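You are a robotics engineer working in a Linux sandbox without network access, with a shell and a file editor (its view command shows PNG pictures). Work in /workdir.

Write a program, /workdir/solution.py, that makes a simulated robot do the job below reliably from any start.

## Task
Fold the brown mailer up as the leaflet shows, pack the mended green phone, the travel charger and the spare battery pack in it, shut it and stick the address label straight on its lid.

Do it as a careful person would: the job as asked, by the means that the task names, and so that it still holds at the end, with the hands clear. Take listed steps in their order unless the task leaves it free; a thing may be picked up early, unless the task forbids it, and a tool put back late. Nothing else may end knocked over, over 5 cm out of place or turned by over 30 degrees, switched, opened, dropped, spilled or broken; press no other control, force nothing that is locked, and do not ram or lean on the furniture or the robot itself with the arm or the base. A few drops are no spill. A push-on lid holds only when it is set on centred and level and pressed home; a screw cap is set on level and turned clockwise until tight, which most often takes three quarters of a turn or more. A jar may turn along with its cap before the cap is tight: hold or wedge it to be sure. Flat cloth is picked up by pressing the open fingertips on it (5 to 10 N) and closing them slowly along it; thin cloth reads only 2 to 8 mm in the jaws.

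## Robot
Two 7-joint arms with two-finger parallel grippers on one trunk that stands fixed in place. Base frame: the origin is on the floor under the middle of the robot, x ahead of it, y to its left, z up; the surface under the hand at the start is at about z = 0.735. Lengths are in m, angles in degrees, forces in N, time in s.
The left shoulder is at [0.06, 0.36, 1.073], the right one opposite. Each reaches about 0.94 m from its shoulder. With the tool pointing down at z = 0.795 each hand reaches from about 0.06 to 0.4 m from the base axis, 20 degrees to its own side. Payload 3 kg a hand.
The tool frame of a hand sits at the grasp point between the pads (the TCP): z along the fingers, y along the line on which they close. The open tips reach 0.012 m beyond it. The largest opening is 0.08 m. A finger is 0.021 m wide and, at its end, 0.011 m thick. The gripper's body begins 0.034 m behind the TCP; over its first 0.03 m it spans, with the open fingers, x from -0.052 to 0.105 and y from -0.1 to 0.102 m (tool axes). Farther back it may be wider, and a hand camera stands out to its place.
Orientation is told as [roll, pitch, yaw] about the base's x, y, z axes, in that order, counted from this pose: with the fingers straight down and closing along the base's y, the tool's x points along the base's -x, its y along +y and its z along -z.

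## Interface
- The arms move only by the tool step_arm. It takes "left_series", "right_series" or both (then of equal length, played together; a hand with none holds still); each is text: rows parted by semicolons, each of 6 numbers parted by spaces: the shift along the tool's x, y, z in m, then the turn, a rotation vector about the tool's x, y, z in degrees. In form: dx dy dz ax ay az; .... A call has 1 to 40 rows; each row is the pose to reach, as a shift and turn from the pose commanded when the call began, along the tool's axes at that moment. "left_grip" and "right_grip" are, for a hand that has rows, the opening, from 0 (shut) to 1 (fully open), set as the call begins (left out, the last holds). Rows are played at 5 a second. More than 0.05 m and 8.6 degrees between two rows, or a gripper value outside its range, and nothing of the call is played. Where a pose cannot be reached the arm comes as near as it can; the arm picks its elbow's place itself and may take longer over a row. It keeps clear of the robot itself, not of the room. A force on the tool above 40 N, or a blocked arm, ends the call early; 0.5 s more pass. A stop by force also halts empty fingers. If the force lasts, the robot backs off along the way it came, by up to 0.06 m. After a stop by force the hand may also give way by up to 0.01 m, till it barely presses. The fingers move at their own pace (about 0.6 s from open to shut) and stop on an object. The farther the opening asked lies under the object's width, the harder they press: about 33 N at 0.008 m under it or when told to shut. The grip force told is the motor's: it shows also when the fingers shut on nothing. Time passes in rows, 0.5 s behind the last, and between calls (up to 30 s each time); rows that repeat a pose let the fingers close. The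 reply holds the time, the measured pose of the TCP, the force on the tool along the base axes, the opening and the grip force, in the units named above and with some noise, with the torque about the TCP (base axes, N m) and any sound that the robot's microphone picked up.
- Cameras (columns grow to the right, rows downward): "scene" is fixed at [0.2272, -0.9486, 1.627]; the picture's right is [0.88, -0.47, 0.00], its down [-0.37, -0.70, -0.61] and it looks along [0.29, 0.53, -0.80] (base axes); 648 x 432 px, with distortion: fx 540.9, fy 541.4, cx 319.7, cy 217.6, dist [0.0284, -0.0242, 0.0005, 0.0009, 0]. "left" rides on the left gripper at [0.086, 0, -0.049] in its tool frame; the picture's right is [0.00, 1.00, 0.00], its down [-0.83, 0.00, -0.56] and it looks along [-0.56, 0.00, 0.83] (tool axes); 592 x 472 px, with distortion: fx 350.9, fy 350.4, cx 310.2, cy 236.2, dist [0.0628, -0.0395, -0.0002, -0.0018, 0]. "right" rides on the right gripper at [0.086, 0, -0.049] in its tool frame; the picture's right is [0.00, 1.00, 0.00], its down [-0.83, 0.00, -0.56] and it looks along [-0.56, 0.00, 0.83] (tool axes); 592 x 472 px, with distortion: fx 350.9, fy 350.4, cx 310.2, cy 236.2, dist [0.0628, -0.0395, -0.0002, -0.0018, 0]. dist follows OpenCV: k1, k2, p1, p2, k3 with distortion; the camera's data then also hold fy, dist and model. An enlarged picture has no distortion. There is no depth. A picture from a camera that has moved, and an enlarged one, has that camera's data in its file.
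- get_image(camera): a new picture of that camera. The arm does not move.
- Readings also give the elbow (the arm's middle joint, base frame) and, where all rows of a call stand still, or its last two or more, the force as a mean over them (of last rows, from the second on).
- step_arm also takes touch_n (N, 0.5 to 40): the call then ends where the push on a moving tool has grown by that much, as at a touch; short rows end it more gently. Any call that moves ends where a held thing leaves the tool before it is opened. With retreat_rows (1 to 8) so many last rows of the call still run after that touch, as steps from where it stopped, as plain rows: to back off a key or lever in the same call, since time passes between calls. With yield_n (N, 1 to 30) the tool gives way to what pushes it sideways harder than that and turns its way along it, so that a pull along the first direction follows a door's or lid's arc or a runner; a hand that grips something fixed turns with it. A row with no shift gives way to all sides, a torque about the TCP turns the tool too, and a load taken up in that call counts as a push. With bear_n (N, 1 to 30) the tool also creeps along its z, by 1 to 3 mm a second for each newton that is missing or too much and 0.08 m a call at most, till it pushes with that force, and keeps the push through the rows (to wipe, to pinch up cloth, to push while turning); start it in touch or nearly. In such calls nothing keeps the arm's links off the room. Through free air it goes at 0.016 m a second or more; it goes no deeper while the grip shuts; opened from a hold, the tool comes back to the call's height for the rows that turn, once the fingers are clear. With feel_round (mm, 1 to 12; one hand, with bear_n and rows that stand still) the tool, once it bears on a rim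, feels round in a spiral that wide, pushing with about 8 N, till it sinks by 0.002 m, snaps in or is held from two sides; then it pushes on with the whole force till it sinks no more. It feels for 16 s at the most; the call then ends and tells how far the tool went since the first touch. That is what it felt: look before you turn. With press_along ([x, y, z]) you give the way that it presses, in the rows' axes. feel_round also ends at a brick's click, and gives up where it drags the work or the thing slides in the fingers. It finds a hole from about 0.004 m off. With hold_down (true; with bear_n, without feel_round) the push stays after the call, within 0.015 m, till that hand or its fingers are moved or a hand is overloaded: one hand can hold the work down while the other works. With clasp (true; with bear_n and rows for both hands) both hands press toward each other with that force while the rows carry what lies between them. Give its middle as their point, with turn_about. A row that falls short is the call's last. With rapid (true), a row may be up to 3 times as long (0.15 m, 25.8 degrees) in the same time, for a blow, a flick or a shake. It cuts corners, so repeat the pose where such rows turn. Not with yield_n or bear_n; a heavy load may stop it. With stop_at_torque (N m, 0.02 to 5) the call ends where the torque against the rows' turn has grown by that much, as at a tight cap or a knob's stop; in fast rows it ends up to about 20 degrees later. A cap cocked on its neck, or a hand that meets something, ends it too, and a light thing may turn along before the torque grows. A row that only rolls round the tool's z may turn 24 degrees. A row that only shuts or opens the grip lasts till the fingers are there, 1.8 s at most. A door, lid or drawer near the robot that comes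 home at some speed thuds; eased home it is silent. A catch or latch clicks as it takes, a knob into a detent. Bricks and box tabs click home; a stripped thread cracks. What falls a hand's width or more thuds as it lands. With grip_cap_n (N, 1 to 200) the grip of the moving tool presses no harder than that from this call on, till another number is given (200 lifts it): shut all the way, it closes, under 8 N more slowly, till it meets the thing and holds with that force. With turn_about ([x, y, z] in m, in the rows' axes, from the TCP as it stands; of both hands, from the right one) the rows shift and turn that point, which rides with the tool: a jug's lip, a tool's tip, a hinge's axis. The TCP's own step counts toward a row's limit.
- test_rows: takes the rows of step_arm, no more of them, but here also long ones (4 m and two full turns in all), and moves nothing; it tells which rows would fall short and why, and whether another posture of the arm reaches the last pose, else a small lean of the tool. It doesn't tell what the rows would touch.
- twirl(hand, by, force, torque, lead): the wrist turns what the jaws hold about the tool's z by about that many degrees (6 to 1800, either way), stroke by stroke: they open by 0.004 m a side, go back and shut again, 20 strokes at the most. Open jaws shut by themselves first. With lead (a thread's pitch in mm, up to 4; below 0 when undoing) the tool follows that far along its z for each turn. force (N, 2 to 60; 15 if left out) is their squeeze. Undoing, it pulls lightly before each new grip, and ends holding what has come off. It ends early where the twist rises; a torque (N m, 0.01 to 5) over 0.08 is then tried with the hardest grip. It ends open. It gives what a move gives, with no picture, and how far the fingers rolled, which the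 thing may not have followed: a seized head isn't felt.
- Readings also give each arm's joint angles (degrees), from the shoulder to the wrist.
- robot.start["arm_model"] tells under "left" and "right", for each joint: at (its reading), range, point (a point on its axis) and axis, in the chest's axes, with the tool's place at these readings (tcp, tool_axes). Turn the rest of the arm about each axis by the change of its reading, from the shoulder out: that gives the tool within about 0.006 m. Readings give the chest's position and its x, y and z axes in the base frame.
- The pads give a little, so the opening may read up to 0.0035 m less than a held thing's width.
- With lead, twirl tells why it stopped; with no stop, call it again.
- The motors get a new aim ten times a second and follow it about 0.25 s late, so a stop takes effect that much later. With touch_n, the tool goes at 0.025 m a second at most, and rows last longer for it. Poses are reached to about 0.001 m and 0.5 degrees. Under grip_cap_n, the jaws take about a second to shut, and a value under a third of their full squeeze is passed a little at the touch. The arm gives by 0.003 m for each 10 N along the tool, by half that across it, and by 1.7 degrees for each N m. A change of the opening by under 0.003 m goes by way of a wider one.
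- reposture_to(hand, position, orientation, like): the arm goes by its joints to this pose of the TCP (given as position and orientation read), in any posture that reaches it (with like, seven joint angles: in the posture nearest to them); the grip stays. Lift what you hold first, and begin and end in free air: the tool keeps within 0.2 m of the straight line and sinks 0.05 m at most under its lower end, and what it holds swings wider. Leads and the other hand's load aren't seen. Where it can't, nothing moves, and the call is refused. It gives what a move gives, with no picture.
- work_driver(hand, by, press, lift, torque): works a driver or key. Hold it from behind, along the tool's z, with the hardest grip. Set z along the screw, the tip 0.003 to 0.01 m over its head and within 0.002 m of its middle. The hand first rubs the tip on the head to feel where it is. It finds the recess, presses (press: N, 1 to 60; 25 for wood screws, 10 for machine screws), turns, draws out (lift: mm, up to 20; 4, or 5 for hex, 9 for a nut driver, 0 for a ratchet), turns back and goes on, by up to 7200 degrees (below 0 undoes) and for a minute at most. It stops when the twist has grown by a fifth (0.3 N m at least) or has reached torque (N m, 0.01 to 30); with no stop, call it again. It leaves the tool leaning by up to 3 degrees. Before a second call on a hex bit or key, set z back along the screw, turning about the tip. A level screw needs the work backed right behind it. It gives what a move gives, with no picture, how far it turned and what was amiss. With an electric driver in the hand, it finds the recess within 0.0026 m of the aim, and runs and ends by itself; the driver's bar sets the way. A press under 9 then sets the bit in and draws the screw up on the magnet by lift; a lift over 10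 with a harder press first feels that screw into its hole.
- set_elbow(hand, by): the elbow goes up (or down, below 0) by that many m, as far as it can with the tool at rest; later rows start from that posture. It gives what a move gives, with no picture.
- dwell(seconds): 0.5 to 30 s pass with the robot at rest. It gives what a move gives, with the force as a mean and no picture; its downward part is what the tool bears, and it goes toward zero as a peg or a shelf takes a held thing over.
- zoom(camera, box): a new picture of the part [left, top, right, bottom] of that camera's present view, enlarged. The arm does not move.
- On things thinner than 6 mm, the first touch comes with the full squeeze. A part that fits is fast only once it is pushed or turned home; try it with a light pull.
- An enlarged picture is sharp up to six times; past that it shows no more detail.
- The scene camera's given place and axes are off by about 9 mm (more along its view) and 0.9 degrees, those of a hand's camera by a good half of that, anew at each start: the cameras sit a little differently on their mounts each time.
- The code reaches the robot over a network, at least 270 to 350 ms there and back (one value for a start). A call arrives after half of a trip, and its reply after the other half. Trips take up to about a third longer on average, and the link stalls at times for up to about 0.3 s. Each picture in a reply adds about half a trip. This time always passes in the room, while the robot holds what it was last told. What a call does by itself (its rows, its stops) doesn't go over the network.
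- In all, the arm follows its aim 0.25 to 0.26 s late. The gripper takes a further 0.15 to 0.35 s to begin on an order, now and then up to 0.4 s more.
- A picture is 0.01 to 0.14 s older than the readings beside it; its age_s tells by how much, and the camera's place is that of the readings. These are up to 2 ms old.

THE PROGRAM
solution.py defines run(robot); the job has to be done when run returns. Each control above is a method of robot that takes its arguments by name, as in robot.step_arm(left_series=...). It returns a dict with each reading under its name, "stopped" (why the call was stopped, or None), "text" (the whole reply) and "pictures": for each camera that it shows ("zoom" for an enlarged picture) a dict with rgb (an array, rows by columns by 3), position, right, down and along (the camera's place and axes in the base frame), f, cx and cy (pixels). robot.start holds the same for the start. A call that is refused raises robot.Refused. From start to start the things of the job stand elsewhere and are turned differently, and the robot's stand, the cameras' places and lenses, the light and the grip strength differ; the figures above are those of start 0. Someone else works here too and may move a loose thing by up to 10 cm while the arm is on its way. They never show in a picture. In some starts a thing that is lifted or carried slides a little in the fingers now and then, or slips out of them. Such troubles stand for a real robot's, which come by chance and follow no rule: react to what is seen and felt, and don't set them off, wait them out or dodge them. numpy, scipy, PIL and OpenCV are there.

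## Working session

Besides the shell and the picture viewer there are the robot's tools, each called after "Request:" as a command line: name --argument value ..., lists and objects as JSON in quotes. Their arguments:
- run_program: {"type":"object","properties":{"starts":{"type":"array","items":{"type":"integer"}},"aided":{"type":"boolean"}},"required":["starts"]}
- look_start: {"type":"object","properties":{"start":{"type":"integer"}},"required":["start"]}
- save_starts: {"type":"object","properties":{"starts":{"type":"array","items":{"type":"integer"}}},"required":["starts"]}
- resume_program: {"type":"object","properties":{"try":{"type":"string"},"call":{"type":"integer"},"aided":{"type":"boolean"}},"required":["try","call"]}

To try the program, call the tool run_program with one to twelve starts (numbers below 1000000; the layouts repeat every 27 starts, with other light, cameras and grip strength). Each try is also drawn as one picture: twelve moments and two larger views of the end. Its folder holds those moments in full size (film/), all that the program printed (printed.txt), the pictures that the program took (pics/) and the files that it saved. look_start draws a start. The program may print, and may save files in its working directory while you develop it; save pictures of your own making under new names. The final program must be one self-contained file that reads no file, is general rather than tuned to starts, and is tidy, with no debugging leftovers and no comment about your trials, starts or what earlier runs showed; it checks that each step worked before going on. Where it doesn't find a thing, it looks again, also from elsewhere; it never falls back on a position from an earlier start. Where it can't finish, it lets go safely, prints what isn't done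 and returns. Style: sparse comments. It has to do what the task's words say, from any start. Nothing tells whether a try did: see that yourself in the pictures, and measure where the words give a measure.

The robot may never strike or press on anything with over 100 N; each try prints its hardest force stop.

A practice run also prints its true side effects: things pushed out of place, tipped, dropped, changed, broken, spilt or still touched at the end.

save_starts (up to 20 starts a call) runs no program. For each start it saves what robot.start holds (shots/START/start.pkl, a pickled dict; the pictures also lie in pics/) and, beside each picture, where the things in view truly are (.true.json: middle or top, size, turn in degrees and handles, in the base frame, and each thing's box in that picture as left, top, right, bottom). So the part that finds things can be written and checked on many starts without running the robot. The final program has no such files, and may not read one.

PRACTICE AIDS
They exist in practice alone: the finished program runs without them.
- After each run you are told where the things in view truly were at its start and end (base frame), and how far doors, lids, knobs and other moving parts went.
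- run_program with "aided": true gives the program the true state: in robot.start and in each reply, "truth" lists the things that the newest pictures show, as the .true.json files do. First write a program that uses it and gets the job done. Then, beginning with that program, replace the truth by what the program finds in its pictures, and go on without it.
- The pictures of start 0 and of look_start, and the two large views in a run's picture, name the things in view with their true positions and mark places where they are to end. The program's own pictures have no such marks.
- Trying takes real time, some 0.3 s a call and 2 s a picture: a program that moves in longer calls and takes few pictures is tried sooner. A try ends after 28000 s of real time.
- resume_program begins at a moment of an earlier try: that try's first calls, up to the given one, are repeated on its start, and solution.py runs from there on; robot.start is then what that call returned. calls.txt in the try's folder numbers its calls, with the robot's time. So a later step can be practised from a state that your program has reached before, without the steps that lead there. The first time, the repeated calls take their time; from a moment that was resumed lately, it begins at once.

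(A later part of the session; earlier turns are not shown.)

```bash
cd /workdir; cat dev/fold.py
```

```text
TIP,BACK,LABEL=12,11,810.3
def heading(a): return np.array([cos(a),sin(a),0.])
def lean(d,t,x=None):
    """Tool axes with the wrist leaning by t toward heading d and the camera toward heading x."""
    return rot(heading(d+90),t)@frame(-UP,x=heading(d if x is None else x))
def drop(R,w=0):
    """How far the fingers reach below the TCP."""
    return TIP*-R[2,2]+9*abs(R[2,0])+(w/2+10)*abs(R[2,1])
def against(P,n,R,w=0):
    """The TCP at which a fingertip touches the point P of a face whose outward normal is n."""
    q=np.tanh(6*R.T@n)
    return P-R@[-9*q[0],-(w/2+10)*q[1],TIP]
def span(a,b,step): return np.linspace(a,b,int(np.ceil(abs(b-a)/step))+1)
STROKES=dict(back=([-32,15,35,52,90,120,150],(-16,9,24,40,77,77,77),(36,34,33,31,30,30,30),(-4,6,10,11,9,9,9),(46,41,39,37,33,30,38),(14,11,15,24,26,24,21)),
    low=([-30,40,88],(55,30,20),(28,30,32),(0,0,0),(43,42,37),(5,5,7)),
    left=([25,90,120,155],(90,)*4,(10,19,19,19),(0,)*4,(46,32,27,33),(25,27,27,27)),
    right=([25,90,120,155],(90,)*4,(10,10,12,14),(0,6,8,8),(46,38,33,35),(25,27,27,27)))
def ear_pose(g,stroke,e,w=0):
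    """The pose that has pushed an ear of side g to the angle e, touching it low so that its wall stays up."""
    keys=STROKES[stroke]; k=1 if stroke=='back' else -1
    a,t,u,r,z=[np.interp(e,keys[0],v) for v in keys[1:]]
    R=Rz(-a)@rot(X,-u)@lean(0,t); Q=rot(X,-k*6); H=vec(90,k*51.3,0)
    along=Q@vec(cos(e),-k*sin(e),0); n=Q@vec(sin(e),k*cos(e),0)
    tip=np.array([(x,y,TIP) for x in(-9,9) for y in((w/2,w/2+10) if w else(-10,10))])*[1,np.sign(heading(90-a)@R[:,1]),1]@R.T
    p=np.linalg.solve([n,along,UP],[n@H+1.5-(tip@n).min(),along@(H-tip.mean(0))+r,z-tip[:,2].min()])
    return p*[g,1,1],R*np.outer([g,1,1],[1,g,1])
class Fold:
    def __init__(s,robot):
        s.b=Bot(robot); s.sc=robot.start['pictures'].get('scene') if 'pictures' in robot.start else None
        if s.sc is None: s.sc=s.b.pic('scene',show=False)
        s.place(vec(560,-400,CARD),np.eye(3)); s.top=150; s.braced=None; s.unsure={}; s.finished=set()
    def place(s,c,M): s.c,s.M=s.b.ref=np.array(c,float),M
    def T(s,p,R): return s.c+s.M@p,s.M@R
    def at(s,h): return s.M.T@(s.b.pose(h)[0]-s.c)
    def aim(s,h): return s.M.T@(s.b.cmd[h][0]-s.c),s.M.T@s.b.cmd[h][1]
    def F(s,h): return s.M.T@s.b.force(h)
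    def via(s,h,poses,**kw): return s.b.via(h,[s.T(p,R) for p,R in poses],**kw)
    def go(s,h,p,R=None,**kw): return s.via(h,[(p,s.aim(h)[1] if R is None else R)],**kw)
    def shift(s,h,d,**kw): return s.b.shift(h,s.M@d,**kw)
    def touch(s,h,d,*a): return s.b.touch(h,s.M@d,*a)
    def rise(s,h):
        p=s.aim(h)[0]
        if p[2]<s.top-5: s.go(h,vec(p[0],p[1],s.top),soft=True)
    def fly(s,h,p,R,*ahead,grip=None,then=()):
        s.rise(h)
        s.b.fly(h,[s.T(*w) for w in((vec(p[0],p[1],max(p[2],s.top)),R),(p,R))+ahead]+list(then))
        if p[2]<s.top: s.go(h,p,R,grip=grip)
    def rep(s,tag,*pts,half=60,fit=False):
        seen={}
        for P in pts:
            u,v=project(s.sc,s.c+s.M@vec(*P)); hh=half*2/3
            u=np.clip(u,half,648-half); v=np.clip(v,hh,432-hh)
            s.b.pic('scene',[u-half,v-hh,u+half,v+hh],show=False); seen.update(s.b.truth)
        new={short(k):t['now'] for k,t in seen.items() if 'now' in t}; m=seen.get('brown mailer')
        print('>>',tag,' '.join('%s=%.0f'%kv for kv in sorted(new.items()) if abs(kv[1])>2.9 and not(kv[0] in('RFE','RBE') and -14<kv[1]<0)),m and (m['centre'],m['yaw'],m['tilt']))
        return seen
    def creep(s,h,poses,**kw):
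        """A slow move through what should be free air."""
        if s.via(h,poses,step=8,touch_n=6,**kw): raise Trouble('a finger met something')
    def hold(s,h,p,R,grip=70):
        """Holds the mailer down at p, without dragging it sideways."""
        b=s.b; p=vec(*p)+UP*(drop(R,grip)+9)
        s.go(h,p+UP*min(60,s.aim(h)[0][2]-p[2]),R,grip=grip,hold=1); s.creep(h,[(p,R)],hold=1)
        if not b.touch(h,-UP*18): raise Trouble('nothing under the fingers')
        b.bear(h,24); b.bear(h,30,b.force(h)*[1,1,0]/2.4)
    def let_go(s,h,up=15):
        b=s.b; b.holder=None; b.sync(h); b.shift(h,UP*(up+22),step=14); b.sync(h)
    def level(s,h,z,tol=.5):
        for i in range(3):
            d=z-s.at(h)[2]
            if abs(d)<tol or d<0 and s.F(h)[2]>4: break
            s.shift(h,UP*d*.8,hold=2,step=2)
    def pry(s,h,H,U,L,R,ang,pushes):
        """Lifts a flat panel's edge by friction. H: a point of its hinge, U: outward, L: its length."""
        P=lambda u,z:H+(u+BACK)*U+(z+TIP)*UP
        for attempt in range(3):
            s.via(h,[(P(L+7,25),R),(P(L+6,5),R),(P(L+6,2.5),R)],grip=0,hold=3)
            s.level(h,TIP-.3)
            for i in range(2):
                s.touch(h,-U*((s.at(h)-P(L-6,0))@U),2.5,1)
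                if (s.at(h)-P(L,0))@U<3.5: break
            if s.at(h)[2]>TIP-.3: s.shift(h,U*2.5,hold=1); s.level(h,TIP-.8)
            for push in pushes:
                for i in range(5):
                    d=push-s.F(h)@U
                    if d<.15*push: break
                    s.shift(h,-U*min(d/2.6,3),step=1,hold=2)
                if push<pushes[-1]: s.shift(h,UP*3.5,step=.7,hold=2)
            p0=s.aim(h)[0]; off=U*((s.at(h)-P(L,0))@U+.5); arc=lambda a:p0+L*(U*(cos(a)-1)+UP*sin(a))
            s.via(h,[(arc(a),R) for a in 57/L*np.array([.6,1.5,2.7,4,5.5])],hold=1)
            s.via(h,[(arc(a),R) for a in span(420/L,ang,130/L)],hold=2)
            held=s.F(h)@U>1
            s.rep('!'*int(abs(H[0])>100)+'pried %s'%held,H+U*L*.4+UP*20)
            s.via(h,[(P(0,0)+off+U*(L*cos(a)+1+(ang-a)*.3)+UP*(L*sin(a)+1),R) for a in span(ang*.9,ang*.1,500/L)])
            if held or len(pushes)>1: return off
        raise Trouble('panel would not lift')
    def crease(s,h,pose,k,goal):
        """Presses a long wall over, till the fingertip's place tells that it lies at the goal angle."""
        a=goal-6
        s.via(h,[pose(v) for v in span(132,a,2)],hold=2)
        for i in range(5):
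            R=s.M.T@s.b.pose(h)[1]; tip=s.at(h)+R[:,2]*TIP
            edge=max((tip+R[:,j]*d for j,w in((0,10),(1,10.5)) for d in(-w,w)),key=lambda p:-k*p[1])
            now=181.6-np.degrees(np.arctan2(edge[2],51.3-k*edge[1])); print('   wall %.1f'%now)
            if now>goal-.8 or norm(s.F(h))>32: break
            a+=min(goal-now,4); s.via(h,[pose(a)],step=1.5,hold=2)
    def front_wall(s):
        h,g='left','right'; H=vec(55,-51.3,0); U=-Y; L=60.4
        R=lean(0,0); RH=lean(122,28)
        s.fly(h,H+U*80+UP*150,R,(H+U*80,R),(H-U*30+UP*40,R)); s.fly(g,vec(-38,20,150),RH,(vec(-38,20,15),RH)); s.hold(g,(-38,20,0),RH)
        off=s.pry(h,H,U,L,R,42,[11]) if s.box.get('FW',0)<14 else U*0
        s.let_go(g); s.hold(g,(-45,150,0),RH)
        P=lambda u,z:H+off+(u+BACK)*U+(z+TIP)*UP
        def arc(a):
            if a<=90: return P(L*cos(a)+1.5*sin(a)-np.interp(a,[15,30,60,90],[1,3,1,0]),L*sin(a)-np.interp(a,[15,45,90],[9,10,10]))
            r=np.interp(a,[90,120],[50,55]); return P(r*cos(a)+1.5*sin(a),r*sin(a)-1.5*cos(a))
        s.via(h,[(arc(15)+U*6,R)]+[(arc(a),R) for a in span(15,130,4)])
        s.crease(h,lambda a:(arc(a),R),-1,151); s.rep('FW bent',(0,-30,20))
        s.b.sync(h)
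        s.via(h,[(arc(a),R) for a in span(135,80,12)]+[(arc(80)+UP*40,R)])
        s.let_go(g,100); s.box.update(FW=85,LFE=-10,RFE=-10)
    def back_wall(s):
        h,g='right','left'; U=Y
        R=lean(0,0,0); RH=lean(-58,28)
        wait=lambda:s.fly(h,vec(-42,285,150),R,(vec(-42,285,10),R),(vec(-15,285,20),lean(90,30)))
        wait()
        s.fly(g,vec(48,135,130),RH,(vec(48,135,20),RH),(vec(170,0,20),lean(-25,28))); s.hold(g,(48,135,0),RH)
        s.confirm(); wait()
        s.pry(h,vec(-42,212.2,0),U,54.8,R,52,[11]); s.rep('flap rest',(0,200,20)); s.box['TF']=26
        s.shift(h,vec(0,15,10))
        RH=lean(-25,28); s.let_go(g,30); s.go(g,vec(170,0,60),RH); s.hold(g,(170,0,0),RH,grip=60); s.braced=s.b.pose(g)[0]; s.way_out=vec(175,0,80)
        s.swing_back_wall()
    def swing_back_wall(s):
        h='right'; H=vec(-15,51.3,0); U=Y
        def touching(a,r,t):
            R=lean(90,t); return H+(U*cos(a)+UP*sin(a))*r+(U*sin(a)-UP*cos(a))*1.5-R@vec(-10,0,TIP),R
        flap=lambda a:touching(a,np.interp(a,[5,15,30,115],[204,200,197,192]),np.interp(a,[3,10,25,45,80,115],[28,32,40,50,50,35]))
        pose=lambda a:touching(a,np.interp(a,[40,60,77,90,105,120,150],[150,145,128,98,56,54,55]),np.interp(a,[40,77,90,105,150],[56,55,46,32,10]))
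        p,R=flap(4); p[2]=drop(R)+4.5
        s.via(h,[(p+U*24+UP*10,R),(p+U*22+UP*2,R),(p+U*18,R),(p+U*9,R),(p,R)]+[flap(a) for a in span(5.5,20,1.5)]); s.rep('BW 20',(0,130,20),half=90)
        s.via(h,[flap(a) for a in span(22,70,3)]); s.rep('!BW 70',(0,70,80),half=90)
        s.via(h,[flap(a) for a in span(73,115,3)]); s.rep('!BW 115',(0,30,80),half=90)
        s.via(h,[flap(a) for a in span(108,42,7)]+[pose(40)]); s.rep('!BW 40',(0,70,80),half=90)
        s.via(h,[pose(a) for a in span(44,77,4)]+[pose(a) for a in span(79,105,2)]); s.rep('!BW 105',(0,30,80))
        s.via(h,[pose(a) for a in span(108,130,3)])
        s.crease(h,pose,1,151); s.rep('BW bent',(0,0,20))
        s.b.sync(h)
        s.via(h,[pose(a) for a in span(135,105,6)]+[(pose(105)[0]+U*d,lean(90,32)) for d in(10,20,35,60)])
        s.top=290; s.box.update(BW=88,L=2,TF=26,LBE=-10,RBE=-10); s.rep('BW rest',(0,30,60),half=90)
    def turn_box(s,c,yaw):
        """Slides the mailer to another place by its front wall."""
        h='right'; b=s.b; c=np.r_[c,CARD]; now=s.box['yaw']; d=turn_of(yaw-now); options=[]; wall=s.box['FW']
        under=s.box.get('BW',0)>30
        for x,cam,turn in itertools.product((-32,32),(0,180),(d,d-360*np.sign(d))[:1+(abs(d)>120)]):
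            R=lean(-90,4,cam); p=vec(x,-51.3-52*cos(wall),52); steps=np.linspace(0,1,int(max(abs(turn)/4,norm(c-s.c)/12))+2)
            way=[(p+vec(0,-y*under,z),lean(-90,4+t*under,cam)) for y,z,t in((45,66,0),(22,38,10),(5,18,5),(0,0,0))]
            slide=[(s.c+(c-s.c)*k+Rz(now+turn*k)@p,Rz(now+turn*k)@R) for k in steps]
            path=[s.T(way[0][0]+UP*(s.top-118),way[0][1]),s.T(*way[0])]+slide[::6]+[(c+Rz(yaw)@(way[0][0]+UP*z),Rz(yaw)@way[0][1]) for z in(0,s.top-118)]
            options.append((b.posture(h,path)[0][0]-abs(turn)/60+3*(x*cos(cam)>0),way,slide,path))
        _,way,slide,path=max(options,key=lambda o:o[0]); s.rise(h); b.fly(h,path); s.go(h,*way[0],grip=40); s.creep(h,way[1:],hold=1)
        b.shift(h,0,grip=0,hold=4)
        if not .5<b.width(h)<14: raise Trouble('nothing between the fingers')
        s.carrying=1; b.via(h,slide[1:],hold=1,loose=True); s.believe({**s.box,'x':c[0],'y':c[1],'yaw':yaw}); s.carrying=0
        b.shift(h,0,grip=40,hold=3); s.via(h,way[-2::-1],step=20)
    def ears(s,g):
        h='right'; k='LR'[g>0]
        W=60 if g<0 else 46; back=lambda e,w=W:ear_pose(g,'back',e,w); low=lambda e:ear_pose(g,'low',e); high=lambda e:ear_pose(g,HANDS[g>0],e)
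        p,R=back(-27,76)
        s.fly(h,p+vec(g*70,0,60),R,(p,R),back(50),back(150),low(0),high(150),(vec(g*235,-22,12),high(150)[1]),grip=76)
        s.via(h,[(p+vec(g*35,0,8),R),(p+vec(g*10,0,2),R),(p,R)]); s.rep('back ear start',(g*90,30,30),half=45)
        s.via(h,[back(e,76) for e in span(-27,2,6)]); s.via(h,[back(e) for e in span(10,156,6)],grip=W,hold=1,soft=True); s.rep('back ear bent',(g*90,30,30),half=45)
        p,R=back(85)
        s.via(h,[back(e) for e in span(145,85,12)]+[(p-R[:,2]*45,R),(vec(g*135,-95,100),low(-30)[1])]); s.rep('back ear rest',(g*70,50,30),half=45)
        p,R=low(-30)
        s.via(h,[(p+vec(g*15,-10,50),R)],grip=0,hold=2)
        s.via(h,[(p+vec(0,-3,8),R),(p,R)]+[low(e) for e in span(-30,82,7)]); s.rep('front ear 88',(g*90,-30,30),half=45)
        p,R=high(25)
        s.via(h,[low(e) for e in (70,50,30)]+[(p+vec(g*12,-8,8),R),(p,R)]); s.rep('front ear between',(g*90,-30,30),half=45)
        s.via(h,[high(e) for e in span(25,100,7)],hold=1); s.rep('front ear 100',(g*90,-30,30),half=45)
        s.via(h,[high(e) for e in span(105,155,7)],hold=1); s.rep('front ear bent',(g*90,-30,30),half=45)
        s.via(h,[high(e) for e in span(145,90,12)]+[(high(90)[0]+vec(g*15,0,d),R) for d in(0,55)]); s.rep('front ear rest',(g*90,-30,30),(g*70,50,30),half=45)
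        s.box.update({k+'FE':85,k+'BE':85}); s.finished.add(k+'E')
    def walls(s,tag): s.rep(tag,(0,0,30),half=45)
    def square_up(s,g):
        h='right'; R=lean(-90,18 if g<0 else 8); x=g*50
        s.via(h,[(vec(g*130,-100,70),R),(vec(x,-100,52),R),(vec(x,-80,56),R),(vec(x,-63,56),R)],hold=1); s.walls('FW pushed')
        s.via(h,[(vec(x,-70,56),R),(vec(x,-85,60),R),(vec(x,-85,260),R),(vec(x,125,260),R),(vec(x,125,200),R),(vec(x,70,202),R),(vec(x,45,202),R),(vec(x,25,202),R)],hold=1); s.walls('BW pushed')
        s.via(h,[(vec(x,35,205),R),(vec(x,50,215),R),(vec(x,60,260),R),(vec(g*230,-20,260),R)]); s.walls('squared')
    def side(s,g,flat):
        k='LR'[g>0]
        h='right'; U=X*g; H=vec(g*93.2,-10,0); L=126.2; tilt=20 if g<0 else 4; R=lean(0,0,-90); R1=lean(-90,tilt)
        s.fly(h,vec(g*245,-24,140),R,(vec(g*230,-24,12),R),(vec(g*85,-10,110),R1),(vec(g*90,-10,35),R1))
        if flat: s.pry(h,vec(g*158,-24,0),U,61.4,R,46,[4.5,8]); s.shift(h,vec(g*10,0,20)); s.rep('!side pried',(g*150,0,10),half=45)
        if g<0: s.square_up(g)
        P=lambda u,z,w=0:H+(u+BACK+w/2)*U+(z+TIP)*UP
        def arc(k):
            ow,curl,d,low,out,fwd=[np.interp(k,[0,10,20,30,40,50],v) for v in((0,0,24,50,74,92),(13,35,35,35,32,28),(0,0,0,3,16,24),(9,9,9,7,0,0),(10,16,26,26,12,0),(0,0,0,4,14,20))]
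            a=ow+curl; E=H+U*(63*cos(ow)+(63-d)*cos(a)+d/16*sin(a))+UP*(63*sin(ow)+(63-d)*sin(a)-d/16*cos(a))
            Q=rot(Y,g*out)@lean(-90,fwd*tilt/20)
            return E+rot(Y,g*out)@(U*BACK+UP*(TIP-low)),Q
        p,Q=arc(0)
        s.via(h,[(p+U*10+UP*45,Q),(p+U*9+UP*8,Q),(p+U*7+UP*1,Q)]+[arc(k) for k in span(0,20,1.2)]); s.rep('side 24',(g*150,0,30))
        s.via(h,[arc(k) for k in span(21,50,1.2)]); s.rep('side up',(g*90,0,50)); s.walls('')
        R=R1
        def over(f,w):
            u=-3.3-40*sin(f)+5.5*cos(f); z=61+40*cos(f)+5.5*sin(f)
            return P(u,z,w)
        s.via(h,[(over(f,0),R) for f in span(30,45,5)]); s.rep('side 45',(g*90,0,50)); s.walls('')
        for w in(20,40,60): s.go(h,over(45,w),grip=w,hold=1)
        s.via(h,[(over(f,60),R) for f in span(50,95,5)]); s.rep('side 95',(g*90,0,50)); s.walls('')
        mid=lambda w,z:H+U*(2.3-w/2)+UP*(z+TIP)
        for w,z in((52,53),(44,45),(44,33),(34,31)): s.go(h,mid(w,z),grip=w,hold=1,step=4,soft=True)
        s.rep('side rolled',(g*90,0,30),half=45)
    def lock(s,g):
        h='right'; tilt=20 if g<0 else 4; R=lean(-90,tilt)
        mid=lambda w,z:vec(g*(95.5-w/2),-10,z+TIP)
        seat=63.6-34*cos(tilt)+21*sin(tilt)
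        for attempt in range(4):
            for i in range(3):
                if not s.go(h,mid(11,seat-6),grip=0,hold=5,step=4,soft=True,grip_cap_n=200): break
            if s.b.width(h)<5: raise Trouble('the wall is not between the fingers')
            stop=s.go(h,mid(11,seat-23),step=2,hold=2,soft=True,grip_cap_n=(10,13,8,11)[attempt]); s.rep('side pressed',(g*90,0,30),half=45)
            if not stop and s.F(h)[2]<31: s.shift(h,UP*max(-4,(s.F(h)[2]-34)/3.1),step=1,hold=2,soft=True); s.rep('side pressed',(g*90,0,30),half=45)
            s.go(h,mid(11,seat-15),grip=15,hold=2,step=4,soft=True,grip_cap_n=200)
            s.go(h,mid(11,seat-25),step=2,soft=True,touch_n=24); s.rep('side home',(g*90,0,30),half=45)
            if s.b.clicks: break
        else: raise Trouble('no click')
        s.shift(h,-R[:,2]*12,step=3); s.shift(h,-R[:,2]*68); s.rep('!side rest',(g*90,0,30),half=45)
    def lid_back(s):
        h='right'; R=lean(-90,12)
        P=lambda a:(vec(55,51.3+94*sin(a)-1.5,61+94*cos(a))-R@vec(-9,0,TIP),R)
        s.via(h,[(vec(75,-30,170),R),P(-8)]+[P(a) for a in span(0,80,5)],grip=0,hold=2); s.rep('lid back',(0,60,80))
        s.via(h,[P(a) for a in span(70,20,10)]+[(vec(75,40,220),R)]); s.rep('lid rest',(0,60,80)); s.box['L']=-36; s.top=240
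    def lid_frame(s,tilt): return vec(0,51.3+61*cos(s.box['BW']),61*sin(s.box['BW'])),rot(X,tilt)
    def fork(s,g,tilt,angle,back=0):
        H,Q=s.lid_frame(tilt); d=90-90*g-g*angle; R=rot(X,max(tilt,tilt*.3))@lean(d,32,d)
        return H+Q@(vec(g*82,0,59)+heading(d)*38)-R[:,2]*back,R
    def straddle(s,g,tilt,u,v):
        H,Q=s.lid_frame(tilt); R=Q@lean(90-90*g,72,270-90*g)
        return H+Q@vec(g*(82-u),v,56)-R[:,2]*TIP,R
    def wings(s):
        T=8; rest=s.box['BW']-90+s.box['L']
        for g,h in((1,'right'),(-1,'left')):
            t=rest if g>0 else T
            s.fly(h,*s.fork(g,t,0,70),s.fork(g,T,0),s.fork(g,T,40),s.fork(g,T,80),grip=60)
            s.go(h,*s.fork(g,t,0,70),grip=60); s.creep(h,[s.fork(g,t,0)],hold=1); s.shift(h,UP*0,grip=16 if g>0 else 6,hold=3,loose=True)
            if g>0:
                s.via(h,[s.fork(g,a,0) for a in span(t,T,5)],hold=1,loose=True); s.shift(h,UP*0,grip=0,hold=3,loose=True)
                if s.b.width(h)<1.2: raise Trouble('the wing is not between the fingers')
                s.box['L']=T+90-s.box['BW']; s.keep({}); shot=s.snap(); s.tell('held %s'%s.measure([shot],{}),shot)
            s.rep('wing held',(0,50,110),half=70)
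        for g,h in((-1,'left'),(1,'right')):
            s.via(h,[s.fork(g,T,a) for a in span(0,80,6)],grip=6,hold=2,loose=True); s.rep('wing turned',(g*82,50,110),half=50)
            s.via(h,[s.fork(g,T,a) for a in span(74,36,6)],loose=True)
            s.via(h,[s.fork(g,T,36),s.fork(g,T,36,45)],grip=24,loose=True); s.rep('wing free',(g*82,50,110),half=50)
            s.via(h,[s.fork(g,T,10,130)]); p,R=s.straddle(g,T,-130,0)
            s.b.fly(h,[s.T(*w) for w in((p+UP*50,R),s.straddle(g,T,-52,16),s.straddle(g,T,28,-2))])
            s.via(h,[s.straddle(g,T,-75,12),s.straddle(g,T,-52,16)],grip=46,hold=1)
            s.via(h,[s.straddle(g,T,u,v) for u,v in((-35,13),(-10,-1),(10,-3),(28,-3))],step=6,hold=1,loose=True); s.rep('wing pushed',(g*82,50,110),half=50)
            s.go(h,*s.straddle(g,T,28,-2),grip=0,grip_cap_n=12,step=2,hold=6,loose=True); s.rep('wing squeezed',(g*82,50,110),half=50)
        s.unsqueeze('right',1,T)
    def unsqueeze(s,h,g,T):
        s.go(h,*s.straddle(g,T,28,-8),grip=40,grip_cap_n=200,hold=2,loose=True)
        s.via(h,[s.straddle(g,T,-10,-8),s.straddle(g,T,-60,3)],step=12,loose=True); s.rep('wing rest',(g*82,50,110),half=50)
    def corner(s,tilt,deep,cam,x=25):
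        H,Q=s.lid_frame(tilt); R=Q@rot(X,-36)@lean(0,0,cam)
        return H+Q@vec(x,0,100)+R[:,2]*(deep-TIP),R
    def shut(s):
        h='right'; T=8; W=40; cam=0; D=25
        s.shift(h,vec(30,-20,60)); s.top=270; s.box.update(LLW=92,RLW=92); s.inspect(RLW=(0,120))
        s.fly(h,*s.corner(T,-60,cam),s.corner(T,D,cam),s.corner(66,D,cam),(vec(25,-20,75),lean(90,10,cam)),grip=W)
        s.via(h,[s.corner(T,-35,cam)],grip=W); s.via(h,[s.corner(T,D,cam)],step=5,hold=2,loose=True); s.rep('flap folded',(0,30,130),half=70)
        s.unsqueeze('left',-1,T); s.shift('left',vec(-30,0,60))
        for a,e in((T,24),(24,45),(45,66)):
            s.via(h,[s.corner(t,D,cam) for t in span(a,e,2)],hold=1,loose=True); s.rep('lid %d'%e,(0,0,80),half=60)
        def press(tilt):
            H,Q=s.lid_frame(tilt); R=rot(X,np.interp(tilt,[66,78,90],[30,0,-5]))@lean(0,0,cam)
            return H+Q@vec(25,1.5,69)-R@vec(0,W/2*np.sign(R[1,1]),TIP),R
        s.via(h,[press(t) for t in span(67,80,1.5)],hold=1,loose=True); s.rep('lid 80',(0,0,60),half=50)
        for force in(15,10,6):
            s.via(h,[press(t) for t in span(82,96,2) if press(t)[0][2]<s.aim(h)[0][2]+.1],hold=2,soft=True,touch_n=force); s.rep('lid 90',(0,0,60),half=50)
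            if s.at(h)[2]<77: s.finished.add('lid'); break
        s.shift(h,UP*60,step=15); s.rep('lid rest',(0,0,60),half=50)
    def take_label(s,L,yaw):
        h='left'; b=s.b; F=heading(yaw); R=frame(F*cos(42)-UP*sin(42),x=np.cross(UP,F)); P=lambda d,z:(L+F*(d-40)+UP*z,R)
        b.fly(h,[P(-50,60),P(0,8),P(-35,100),s.T(*s.label_pose(0,90)),s.T(*s.label_pose(1))])
        b.go(h,*P(-25,8),grip=34); b.exact(h,*P(1,7)); b.shift(h,0,grip=0,hold=5,soft=True)
        b.via(h,[P(-7,21),P(-30,62)],step=4,loose=True); b.via(h,[P(-35,100)],loose=True)
    def label_pose(s,k,up=0):
        """k runs from 0, with the label's far end on the lid, to 1, with all but the held end laid down."""
        R=frame(Y*cos(42)-UP*sin(42),x=-X); back,high=[np.interp(k,[0,.25,.5,.75,1],v) for v in((49,57,63,67,68),(50,39,28,18,10))]
        return vec(0,40+61*cos(s.box['BW'])-back,62+high+up)-R[:,2]*TIP,R
    def lay_label(s):
        h,g='left','right'; RG=lean(60,52); tip=lambda z:vec(2,27,62+z+drop(RG,0))-RG[:,2]*TIP*[1,1,0]
        s.via(h,[s.label_pose(0,90),s.label_pose(0,22)],step=25,loose=True); s.glance(); s.park_right()
        s.via(h,[s.label_pose(0,22),s.label_pose(0,12)],step=15,loose=True); s.b.exact(h,*s.T(*s.label_pose(0,6))); s.rep('label over',(0,0,70),half=50); print(s.b.truth.get('address label'))
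        for k in(0,.25,.5,.75,1): s.via(h,[s.label_pose(k)],step=3,hold=1,loose=True)
        s.rep('label laid',(0,0,70),half=50); aside=tip(0)+vec(130,40,80)
        s.b.fly(g,[s.T(aside,RG),s.T(tip(0),RG)])
        s.via(g,[(tip(30)+vec(40,40,0),RG),(tip(6),RG)],grip=0,hold=1); s.shift(g,-UP*10,step=2,hold=2); s.rep('label pinned',(0,0,70),half=50)
        p,R=s.label_pose(1)
        s.go(h,p+R[:,1]*np.sign(R[2,1])*4,grip=9,hold=2,loose=True)
        s.shift(h,-Y*14+UP*2,step=2,loose=True); s.shift(h,-Y*20+UP*6,step=3,loose=True); s.rep('label left',(0,0,70),half=50); print(s.b.truth.get('address label'))
        s.go(g,tip(15),step=5); s.via(g,[(tip(30)+vec(40,40,0),RG),(aside,RG)],soft=True)
        s.shift(h,vec(-40,0,70),soft=True); s.shift(h,vec(-120,20,30),soft=True)
    def press_label(s):
        h='right'; R=lean(0,0,0); s.fly(h,vec(-17,28,100),R,grip=0)
        s.via(h,[(vec(x,y,62+TIP+dz+.045*(y-50)),R) for y in(28,0,-28) for x in(-17,17) for dz in(6,0,-3,-3,6)],step=8); s.shift(h,UP*60); s.rep('label pressed',(0,0,70),half=50); print(s.b.truth.get('address label'))
    def push_box(s,far):
        """Slides the shut box toward its left end."""
        h='right'; R=lean(0,0,0); s.fly(h,vec(118,0,110),R,(vec(118,0,36),R),(vec(100-far,0,36),R),grip=64)
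        s.creep(h,[(vec(118,0,36),R)]); s.go(h,vec(105-far,0,36),step=6,hold=1,touch_n=15); s.shift(h,X*10); s.shift(h,UP*70)
        x,y,_=s.c-s.M@X*far; s.believe({**s.box,'x':x,'y':y})
    def push_phone(s):
        """Slides the phone to the back wall, out of the tuck flap's way."""
        h='right'; R=lean(0,0,-90); s.fly(h,vec(0,-36,90),R,(vec(0,-36,38),R),grip=40)
        if not s.go(h,vec(0,-36,38.5),step=6,hold=1,touch_n=4): s.go(h,vec(0,-13,38.5),step=3,hold=1,touch_n=8); s.shift(h,-Y*8,step=4)
        s.shift(h,UP*60,step=15)
```

```bash
cd /workdir; cat dev/eyes.py; grep -l "slipped" runs/*/printed.txt runs/*/log.txt runs/*/*/log.txt 2>/dev/null; ls runs | tail -30 | tr '\n' ' '
```

```text
def chart():
    """Which panel lies at each millimetre of the flat blank, and points along every panel's rim."""
    owner=np.full((600,600),-1,np.int16); rim=[]
    for i,(_,_,_,outline) in enumerate(PANELS.values()):
        pts=np.array(outline); cv2.fillPoly(owner,[np.int32((pts+300)*16)],i,shift=4)
        turn=np.sign(cv2.contourArea(np.float32(pts),True))
        for a,b in zip(pts,np.roll(pts,-1,0)):
            n=int(norm(b-a)/6+.3); d=unit(b-a)
            rim+=[(i,*(a+(b-a)*(k+.5)/n),d[1]*turn,-d[0]*turn) for k in range(n)]
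    return owner,np.array(rim)
OWNER,RIM=chart()
class Shot:
    """A picture without distortion, with the balls that stand for the arms in front of it."""
    def __init__(s,camera,pic,balls):
        s.camera=camera; s.C=np.array(pic['position'])*1000; s.R=np.array([pic['right'],pic['down'],pic['along']])
        s.K=np.array([[pic['f'],0,pic['cx']],[0,pic.get('fy') or pic['f'],pic['cy']],[0,0,1]])
        rgb=np.float32(pic['rgb'])/255; s.size=rgb.shape[1::-1]
        if pic.get('dist') is not None:
            rgb=cv2.remap(rgb,*cv2.initUndistortRectifyMap(s.K,np.array(pic['dist'],float),None,s.K,s.size,cv2.CV_32FC1),cv2.INTER_LINEAR,borderMode=cv2.BORDER_REPLICATE)
        s.rgb=cv2.GaussianBlur(rgb,(0,0),.7); s.balls=balls[np.linalg.norm(balls[:,:3]-s.C,axis=1)>balls[:,3]+45]
    def pose(s,state):
        fix=np.array([state.get((s.camera,i),0.) for i in range(6)])
        return s.C+fix[3:]@s.R,Rot.from_rotvec(fix[:3],degrees=True).as_matrix()@s.R
    def project(s,P,state):
        C,R=s.pose(state); q=(P-C)@(s.K@R).T
        return q[...,:2]/np.maximum(q[...,2:],1)
    def inside(s,uv,margin=6): return ((uv>margin)&(uv<np.array(s.size)-margin)).all(-1)
    def sees(s,P,state):
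        C=s.pose(state)[0]; ray=P-C; far=np.linalg.norm(ray,axis=-1,keepdims=True); to=s.balls[:,:3]-C
        t=np.clip(ray/far@to.T,0,far)
        return s.inside(s.project(P,state))&((to**2).sum(1)-2*t*(ray/far@to.T)+t*t>(s.balls[:,3]+4)**2).all(-1)
    def sample(s,uv): return cv2.remap(s.rgb,np.float32(uv),None,cv2.INTER_LINEAR,borderMode=cv2.BORDER_REPLICATE)
    def top_view(s,G,state):
        """The colours at a grid of points, and which of these are in sight."""
        seen=cv2.resize(np.uint8(s.sees(G[::3,::3],state)),G.shape[1::-1],interpolation=cv2.INTER_NEAREST)
        return s.sample(s.project(G,state)),seen>0
def grid(centre,half,step):
    a,b=[np.arange(-v,v+step/2,step) for v in half]
    return np.stack(np.broadcast_arrays(centre[0]+a[:,None],centre[1]+b,float(centre[2])),-1)
def warmth(rgb):
    """1 on card and wood, -1 on the mat, about 0 on what is grey."""
    r,g,b=np.moveaxis(rgb,-1,0)
    return np.clip((r-(g+b)/2)/(r+g+b+.05)/.11,-1,1)
def placed(state):
    M=Rz(state['yaw']); c=vec(state['x'],state['y'],CARD+state.get('z',0))
    F=panel_frames(state).values()
    return M@np.array([R for R,t in F]),np.array([t for R,t in F])@M.T+c
def first_hit(C,P,Rs,ts):
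    """The panel that each ray from C through P meets first, and where (1 is at P)."""
    o=np.einsum('kji,kj->ki',Rs,C-ts)[:,None]; d=(P-C)@Rs
    t=-(o[...,2]-1.5*np.sign(o[...,2]))/np.where(np.abs(d[...,2])<1e-6,1e-6,d[...,2])
    ij=np.clip(o[...,:2]+t[...,None]*d[...,:2]+300.5,0,599).astype(int)
    t=np.where((OWNER[ij[...,1],ij[...,0]]==np.arange(len(Rs))[:,None])&(t>0),t,9)
    return np.where(t.min(0)<9,t.argmin(0),-1),t.min(0)
class Edges:
    """The mailer's edges as a picture should show them."""
    def __init__(s,shot,state,skip=()):
        Rs,ts=placed(state); C=shot.pose(state)[0]; k=RIM[:,0].astype(int); R=Rs[k]; s.shot=shot
        out=(R[:,:,:2]@RIM[:,3:,None])[...,0]; face=R[:,:,2]; along=np.cross(face,out)
        P=(R[:,:,:2]@RIM[:,1:3,None])[...,0]+ts[k]; ray=(P-C)/np.linalg.norm(P-C,axis=1,keepdims=True)
        n=np.cross(along,ray); length=np.linalg.norm(n,axis=1); n*=(np.sign((n*out).sum(1))/(length+1e-9))[:,None]
        side=1.5*np.sign((n*face).sum(1)); P=P+face*side[:,None]; far=np.linalg.norm(P-C,axis=1)
        front=first_hit(C,P-n,Rs,ts); behind,t=first_hit(C,P+n*3.5,Rs,ts); depth=(t-1)*far
        keep=(length>.3)&((front[0]==k)|((front[1]-1)*far>-5))&(depth>7)&shot.sees(P,state)&~np.isin(k,skip)
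        s.k=k[keep]; s.local=np.c_[RIM[:,1:3],side][keep]; s.P=P[keep]; s.n=n[keep]; s.free=behind[keep]<0
        s.uv=shot.project(s.P,state); s.step=shot.project(s.P+s.n,state)-s.uv
    def shifts(s,state,frames):
        """How many millimetres each edge point lies farther out in another state."""
        P=(frames[0][s.k]@s.local[...,None])[...,0]+frames[1][s.k]
        return ((s.shot.project(P,state)-s.uv)*s.step).sum(1)/(s.step**2).sum(1)
    def evidence(s,t):
        """How much like the card's edge the picture looks at the offsets t."""
        if not len(s.k): return np.zeros((0,len(t)))
        pixel=1/np.linalg.norm(s.step,axis=1); w=np.maximum(pixel,.6)[:,None]
        a,b=[s.shot.sample(s.uv[:,None]+s.step[:,None]*(t+d)[...,None]) for d in(-w,w)]
        e=np.linalg.norm(a-b,axis=2)/(np.linalg.norm(a+b,axis=2)/2+.15)
        return e/(e+.12)+.25*np.where(s.free[:,None],warmth(a)-warmth(b),0)*np.minimum(1,e*4)
def refine(shots,state,loose,reach=(8,4,2,1),skip=()):
    """Fits the values named in loose (each with its spread) to the edges in the pictures."""
    start=dict(state); state=dict(state); keys=list(loose); spread=np.array([loose[k] for k in keys],float)
    for sigma in reach:
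        t=np.linspace(-2.5,2.5,41)*sigma; J=[]; found=[]; weight=[]
        tries=[{**state,k:state.get(k,0)+.05} for k in keys]; tries=[(v,placed(v)) for v in tries]
        for shot in shots:
            E=Edges(shot,state,skip); e=E.evidence(t); best=(e*np.exp(-t**2/sigma**2/8)).argmax(1)
            w=np.maximum(e-e[np.arange(len(e)),best,None]*.7,0)*(np.abs(t-t[best,None])<max(1.5,sigma/3))+1e-9
            found.append(w@t/w.sum(1)); weight.append(np.maximum(e[np.arange(len(e)),best]-.2,0)**2)
            J.append(np.array([E.shifts(*v)/.05 for v in tries]).T)
        J,found,weight=np.vstack(J),np.hstack(found),np.hstack(weight)
        off=np.array([state.get(k,0)-start.get(k,0) for k in keys]); d=off*0
        for scale in(3,2,1,.6,.5):
            w=weight/(1+((found-J@d)/scale/sigma)**2)**2/sigma
            d=np.linalg.solve(J.T@(J*w[:,None])+np.diag(spread**-2),J.T@(w*found)-off/spread**2)
        state.update({k:state.get(k,0)+v for k,v in zip(keys,d)})
    return state
def support(shots,state,panels=None,skip=()):
    """The share of the edges in sight that the pictures bear out, and their number."""
    good=[]
    for shot in shots:
        E=Edges(shot,state,skip); e=E.evidence(np.linspace(-1.5,1.5,5))
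        good+=list(e.max(1)[np.isin(E.k,panels) if panels else slice(None)]>.42)
    return (float(np.mean(good)) if good else 0.),len(good)
def search(shots,state,reach,turn,step,skip=()):
    """Tries the mailer's outline all over a square and a range of turns."""
    shifts=np.float32(grid((0,0,0),(reach,reach),step).reshape(-1,1,3)); best=[]
    warm=[cv2.GaussianBlur(warmth(shot.rgb),(0,0),2*shot.K[0,0]/norm(shot.C-vec(state['x'],state['y'],CARD))) for shot in shots]
    for yaw in state['yaw']+np.arange(-turn,turn+1,4):
        guess={**state,'yaw':yaw}; score=np.zeros(len(shifts))
        for shot,image in zip(shots,warm):
            E=Edges(shot,guess,skip); P,n=E.P[E.free][::2],E.n[E.free][::2]
            if not len(P): continue
            a,b=[np.float32(shot.project(shifts+P+n*d,state)) for d in(-step*.8,step*.8)]
            score+=((cv2.remap(image,a,None,cv2.INTER_LINEAR)-cv2.remap(image,b,None,cv2.INTER_LINEAR))*shot.inside(a)*shot.inside(b)).sum(1)
        dx,dy,_=shifts[score.argmax(),0]; best.append((score.max(),{**guess,'x':state['x']+dx,'y':state['y']+dy}))
    return max(best,key=lambda v:v[0])[1]
def family(*names):
    """The numbers of these panels and of all that hang on them."""
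    names=set(names)
    for name,(parent,*_) in PANELS.items():
        if parent in names: names.add(name)
    return [i for i,name in enumerate(PANELS) if name in names]
def merit(shots,state,window=2):
    return sum((Edges(shot,state).evidence(np.linspace(-window,window,5)).max(1)-.48).sum() for shot in shots)
def scan(shots,state,name,lo,hi):
    """The angle of one hinge that suits the pictures best."""
    lever={'BW':215,'L':150,'LOW':126,'ROW':126}.get(name,60); now=state.get(name,0)
    return max(span(lo,hi,220/lever),key=lambda a:merit(shots,{**state,name:a},2.5)-min(abs(a-now),30)*.06)
def apart(a,b): return np.hypot(a['x']-b['x'],a['y']-b['y'])+1.6*abs(turn_of(a['yaw']-b['yaw']))
def fit_mailer(shots,box,unknown):
    """The mailer's state, or None; unknown gives the range of each hinge that may have moved."""
    walls={k:(62,97) for k in('FW','BW') if box.get(k,0)>50}; skip=family(*unknown); fits=[]; give={k:4 for k in PANELS}
    if box.get('LIW',0)>80 and 'LIW' not in unknown:
        walls={}; box=box|dict(FW=84.5,BW=88 if box['L']>45 else 84.5); give.update(FW=.15,BW=.15)
    free=walls|unknown
    for reach,turn in((0,0),(1,0),(48,20),(152,60)):
        state=search(shots,box,reach,turn,8,skip) if turn else dict(box)
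        if reach: state=refine(shots,state,POSE|{k:4 for k in walls},(10,6,4,2),skip)
        for again in range(2):
            before=dict(state)
            for k in PANELS:
                if k in free: state[k]=scan(shots,state,k,*free[k])
            state=refine(shots,state,POSE|{k:give[k] for k in PANELS if k in state},(5,3,2,1,1))
            if apart(state,before)<2.5: break
        share,count=support(shots,state)
        print('   support %.2f'%share,count)
        if share>.7 and count>35: fits.append((merit(shots,state),state))
        if share>(.86 if turn else .93) and count>35: break
    return max(fits,key=lambda f:f[0])[1] if fits else None
POSE=dict(x=20,y=20,yaw=8)
SIZES=dict(battery=(44,62,17),charger=(36,44,21),phone=(48,112,16),label=(62,80,0))
def coloured(kind,rgb,state):
    """Where a picture has the colour of that thing; the card's colour serves as white balance."""
    r,g,b=np.moveaxis(rgb*np.float32(vec(.76,.63,.47)/state['card']),-1,0); total=r+g+b+.03; warm=(r-b)/total; green=(g-(r+b)/2)/total
    if kind=='mat': return (warm<-.1)&((g-b)/total>-.06)&((g-b)/total<.05)
    if kind=='phone': return (g>r*1.06)&((g-b)/total>.055)
    if kind=='battery': return (warm<-.05)&((b-g)/total>.055)
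    if kind=='label': return (b>.6)&(warm<.09)
    return (warm>-.085)&(warm<.07)&(np.abs(green)<.035)&(total<1.75)
def disc(d): return cv2.getStructuringElement(cv2.MORPH_ELLIPSE,(d,d))
def outlines(mask,close,thin):
    mask=cv2.morphologyEx(np.uint8(mask),cv2.MORPH_CLOSE,disc(close))
    cv2.drawContours(mask,cv2.findContours(mask,cv2.RETR_EXTERNAL,cv2.CHAIN_APPROX_SIMPLE)[0],-1,1,-1)
    return cv2.findContours(cv2.morphologyEx(mask,cv2.MORPH_OPEN,disc(thin)),cv2.RETR_EXTERNAL,cv2.CHAIN_APPROX_NONE)[0]
def thing_mask(shot,state,kind,G):
    rgb,seen=shot.top_view(G,state); others=np.uint8(~seen)
    if kind=='charger':
        for other in('phone','battery'):
            for c in outlines(coloured(other,rgb,state),7,9): cv2.fillConvexPoly(others,cv2.convexHull(c),1)
    return coloured(kind,rgb,state)&(others==0)
def spot(shot,state,kind,centre,half):
    """Where that thing lies, with its top at the centre's height: a list of (misfit, x, y, heading of its short side)."""
    G=grid(centre,half,1); mask=thing_mask(shot,state,kind,G); found=[]
    *size,high=SIZES[kind]; C=shot.pose(state)[0]
    for c in outlines(mask,9 if kind=='battery' else 5,15):
        if not .6<cv2.contourArea(c)/np.prod(size)<2: continue
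        pts=c[:,0,::-1]+G[0,0,:2]; turns=np.arange(0,90,.5)
        first=turns[np.argmin([np.ptp(np.percentile(pts@Rz(a)[:2,:2],[4,96],axis=0),axis=0).prod() for a in turns])]; fits=[]
        for yaw in(first,first-90):
            M=Rz(yaw)[:2,:2]; lo,hi=np.percentile(pts@M,[4,96],axis=0)+[[-.5],[.5]]; eye=C[:2]@M
            flank=(np.clip(eye,lo,hi)-eye)*high/(C[2]-centre[2]); extra=hi-lo-size
            seen_flank=np.clip(extra,0,np.abs(flank))
            fits.append((np.abs(extra-seen_flank).sum()+np.prod(hi-lo)/cv2.contourArea(c)*30-30,*M@((lo+hi)/2+np.sign(flank)*seen_flank/2),yaw))
        found.append(min(fits))
    return sorted(f for f in found if f[0]<14)
def find_mat(shots,state):
    G=grid((570,-350,MAT),(500,440),4); score=np.zeros(G.shape[:2],np.float32); count=score+.01
    for shot in shots:
        rgb,seen=shot.top_view(G,state); score+=seen*coloured('mat',rgb,state); count+=seen
    share=score/count; local=(G-vec(state['x'],state['y'],0))@Rz(state['yaw']); ij=np.clip(local[...,:2]+300.5,0,599).astype(int)
    vote=np.float32((share*2-1)*(count>.5)*(OWNER[ij[...,1],ij[...,0]]<0))
    fit=cv2.boxFilter(vote,-1,(121,111),normalize=False,borderType=cv2.BORDER_CONSTANT)
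    return G[np.unravel_index(fit.argmax(),fit.shape)][:2]
runs/093_start7/log.txt
runs/098_start5/log.txt
runs/103_start38/log.txt
runs/103_start40/log.txt
096_start3 097_start3 098_start0 098_start1 098_start10 098_start11 098_start16 098_start19 098_start2 098_start3 098_start4 098_start5 098_start7 098_start8 099_start7 100_start7 101_start7 102_start4 103_start31 103_start33 103_start34 103_start36 103_start38 103_start39 103_start40 103_start41 103_start42 103_start44 103_start45 103_start46 
```

```bash
cd /workdir; grep -h -B2 -A1 "slipped" runs/093_start7/log.txt runs/098_start5/log.txt runs/103_start40/log.txt | cut -c1-200; grep -c "thud" runs/*/log.txt | grep -v ":0"; ls runs/103_start38 runs/103_start38/film; cat tmp/res.py; cat dev/e30.py | cut -c1-400; grep -n "thud" runs/103_start40/log.txt | cut -c1-100; sed -n 484,494p runs/103_start38/calls.txt | cut -c1-200
```

```text
#49 t=119 r [-269.5  224.8   23.5] err [-1.1  0.7  0. ] 0.1 F [ 0.3 -0.1 -0.5] w 47.6 g 543 
#50 t=121 r [-266.7  287.1   54.7] err [  -9.6 -142.5    1.2] 0.1 F [0.4 0.9 0. ] w 0.0 g 569 stopped in row 7 (right hand): the held thing left the tool; the commanded pose is now the measured one
>> TROUBLE slipped
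#51 t=123 r [-266.2  285.1   54. ] err [ 0.5 -2.  -0.7] 0.1 F [-0.   0.  -0.1] w 13.9 g 569 
--
#476 t=1115 r [456.1 -34.8  27.7] err [-1.6  2.3  0.2] 0.2 F [-0.3 -0.1 -0. ] w 34.9 g 766 
#477 t=1118 r [456.6 -33.6 131.8] err [479.6 -33.6  78.8] 40.1 F [-0.8 -0.2  1. ] w 0.1 g 754 stopped in row 7 (right hand): the held thing left the tool; the commanded pose is now the measured one
>> TROUBLE slipped
#478 t=1120 r [457.4 -33.9 130.6] err [ 0.8 -0.3 -1.2] 0.0 F [ 0.2  0.1 -0. ] w 13.5 g 755 
--
#94 t=186 r [-328.5  161.6   22.4] err [ 1.7  2.  -1.1] 0.1 F [ 0.2  0.1 -0.4] w 47.8 g 739 
#95 t=189 r [-412.7  165.    53. ] err [23.5  1.9 -0.5] 0.3 F [ 0.4  0.1 -0.1] w 0.1 g 796 stopped in row 9 (right hand): the held thing left the tool; the commanded pose is now the measured one
>> TROUBLE it has slipped
#96 t=191 r [-412.2  164.4   53.7] err [ 0.5 -0.6  0.7] 0.1 F [-0.  -0.2  0. ] w 14.0 g 796 
--
#544 t=1230 r [395.8 -40.3  26.1] err [-0.7  0.2 -1.4] 0.2 F [-0.   0.2 -0.4] w 34.9 g 699 
#545 t=1234 r [330.9 -32.1 170.4] err [353.9 -38.1  81.4] 16.5 F [-1.2  0.1  0.7] w 0.2 g 649 heard: thud | stopped in row 12 (right hand): the held thing left the tool; the commanded pose is now the 
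>> TROUBLE it has slipped
#546 t=1236 r [332.7 -32.8 169.8] err [ 1.9 -0.7 -0.6] 0.1 F [ 0.2 -0.1 -0. ] w 13.7 g 650 
runs/098_start7/log.txt:1
runs/103_start38/log.txt:1
runs/103_start40/log.txt:1
runs/103_start38:
calls.txt
film
film.png
log.txt
looks.pkl
pics
printed.txt
solution.py

runs/103_start38/film:
00_0s.png
01_42s.png
02_79s.png
03_134s.png
04_197s.png
05_280s.png
06_397s.png
07_558s.png
08_731s.png
09_905s.png
10_1059s.png
11_1186s.png
"""res.py RUN_startN step upto [REP]: writes dev/e30.py that resumes at that step; prints the call number"""
import sys,re
run,step,upto=sys.argv[1],int(sys.argv[2]),int(sys.argv[3]); rep=int(sys.argv[4]) if len(sys.argv)>4 else 7
L=open('/workdir/runs/%s/log.txt'%run).read().split('\n'); idx=[i for i,l in enumerate(L) if l.startswith('STATE')]
i=idx[step if len(idx)>step else -1]; print(L[i+1][:100])
t=float(L[i+1].split()[-1])
calls=[l for l in open('/workdir/runs/%s/calls.txt'%run)]
print([c.strip()[:70] for c in calls if re.search(r'\b%.1f\b'%t,c)][:3])
open('/workdir/dev/e30.py','w').write('REP=%d\nSTATE=%s\ndef run(robot): drive(robot,%d,STATE,%d)\n'%(rep,L[i][6:],upto,step))
REP=7
STATE={'box': {'x': (495.2720938498828), 'y': (-276.22619659962106), 'yaw': (171.88464675783206), ('right', 0): (-0.5107955514278206), ('right', 1): (0.2270257632435348), ('right', 2): (0.20517160101490847), ('right', 3): (4.882567124975808), ('right', 4): (0.053145761858094116), ('right', 5): (8.076905765469593), 'card': np.array([0.583 , 0.4928, 0.3715]), 'FW': (84.39104931995197), 'LFE': (-10.3
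def run(robot): drive(robot,5,STATE,3)
631:#545 t=1234 r [330.9 -32.1 170.4] err [353.9 -38.1  81.4] 16.5 F [-1.2  0.1  0.7] w 0.2 g 649 he
484 1096.8 s step_arm
485 1102.7 s step_arm
486 1104.7 s step_arm
487 1106.5 s step_arm
488 1107.6 s step_arm
489 1109.5 s reposture_to
490 1110.8 s dwell
491 1111.1 s get_image
492 1111.8 s zoom
493 1114.1 s reposture_to
494 1115.4 s dwell
```

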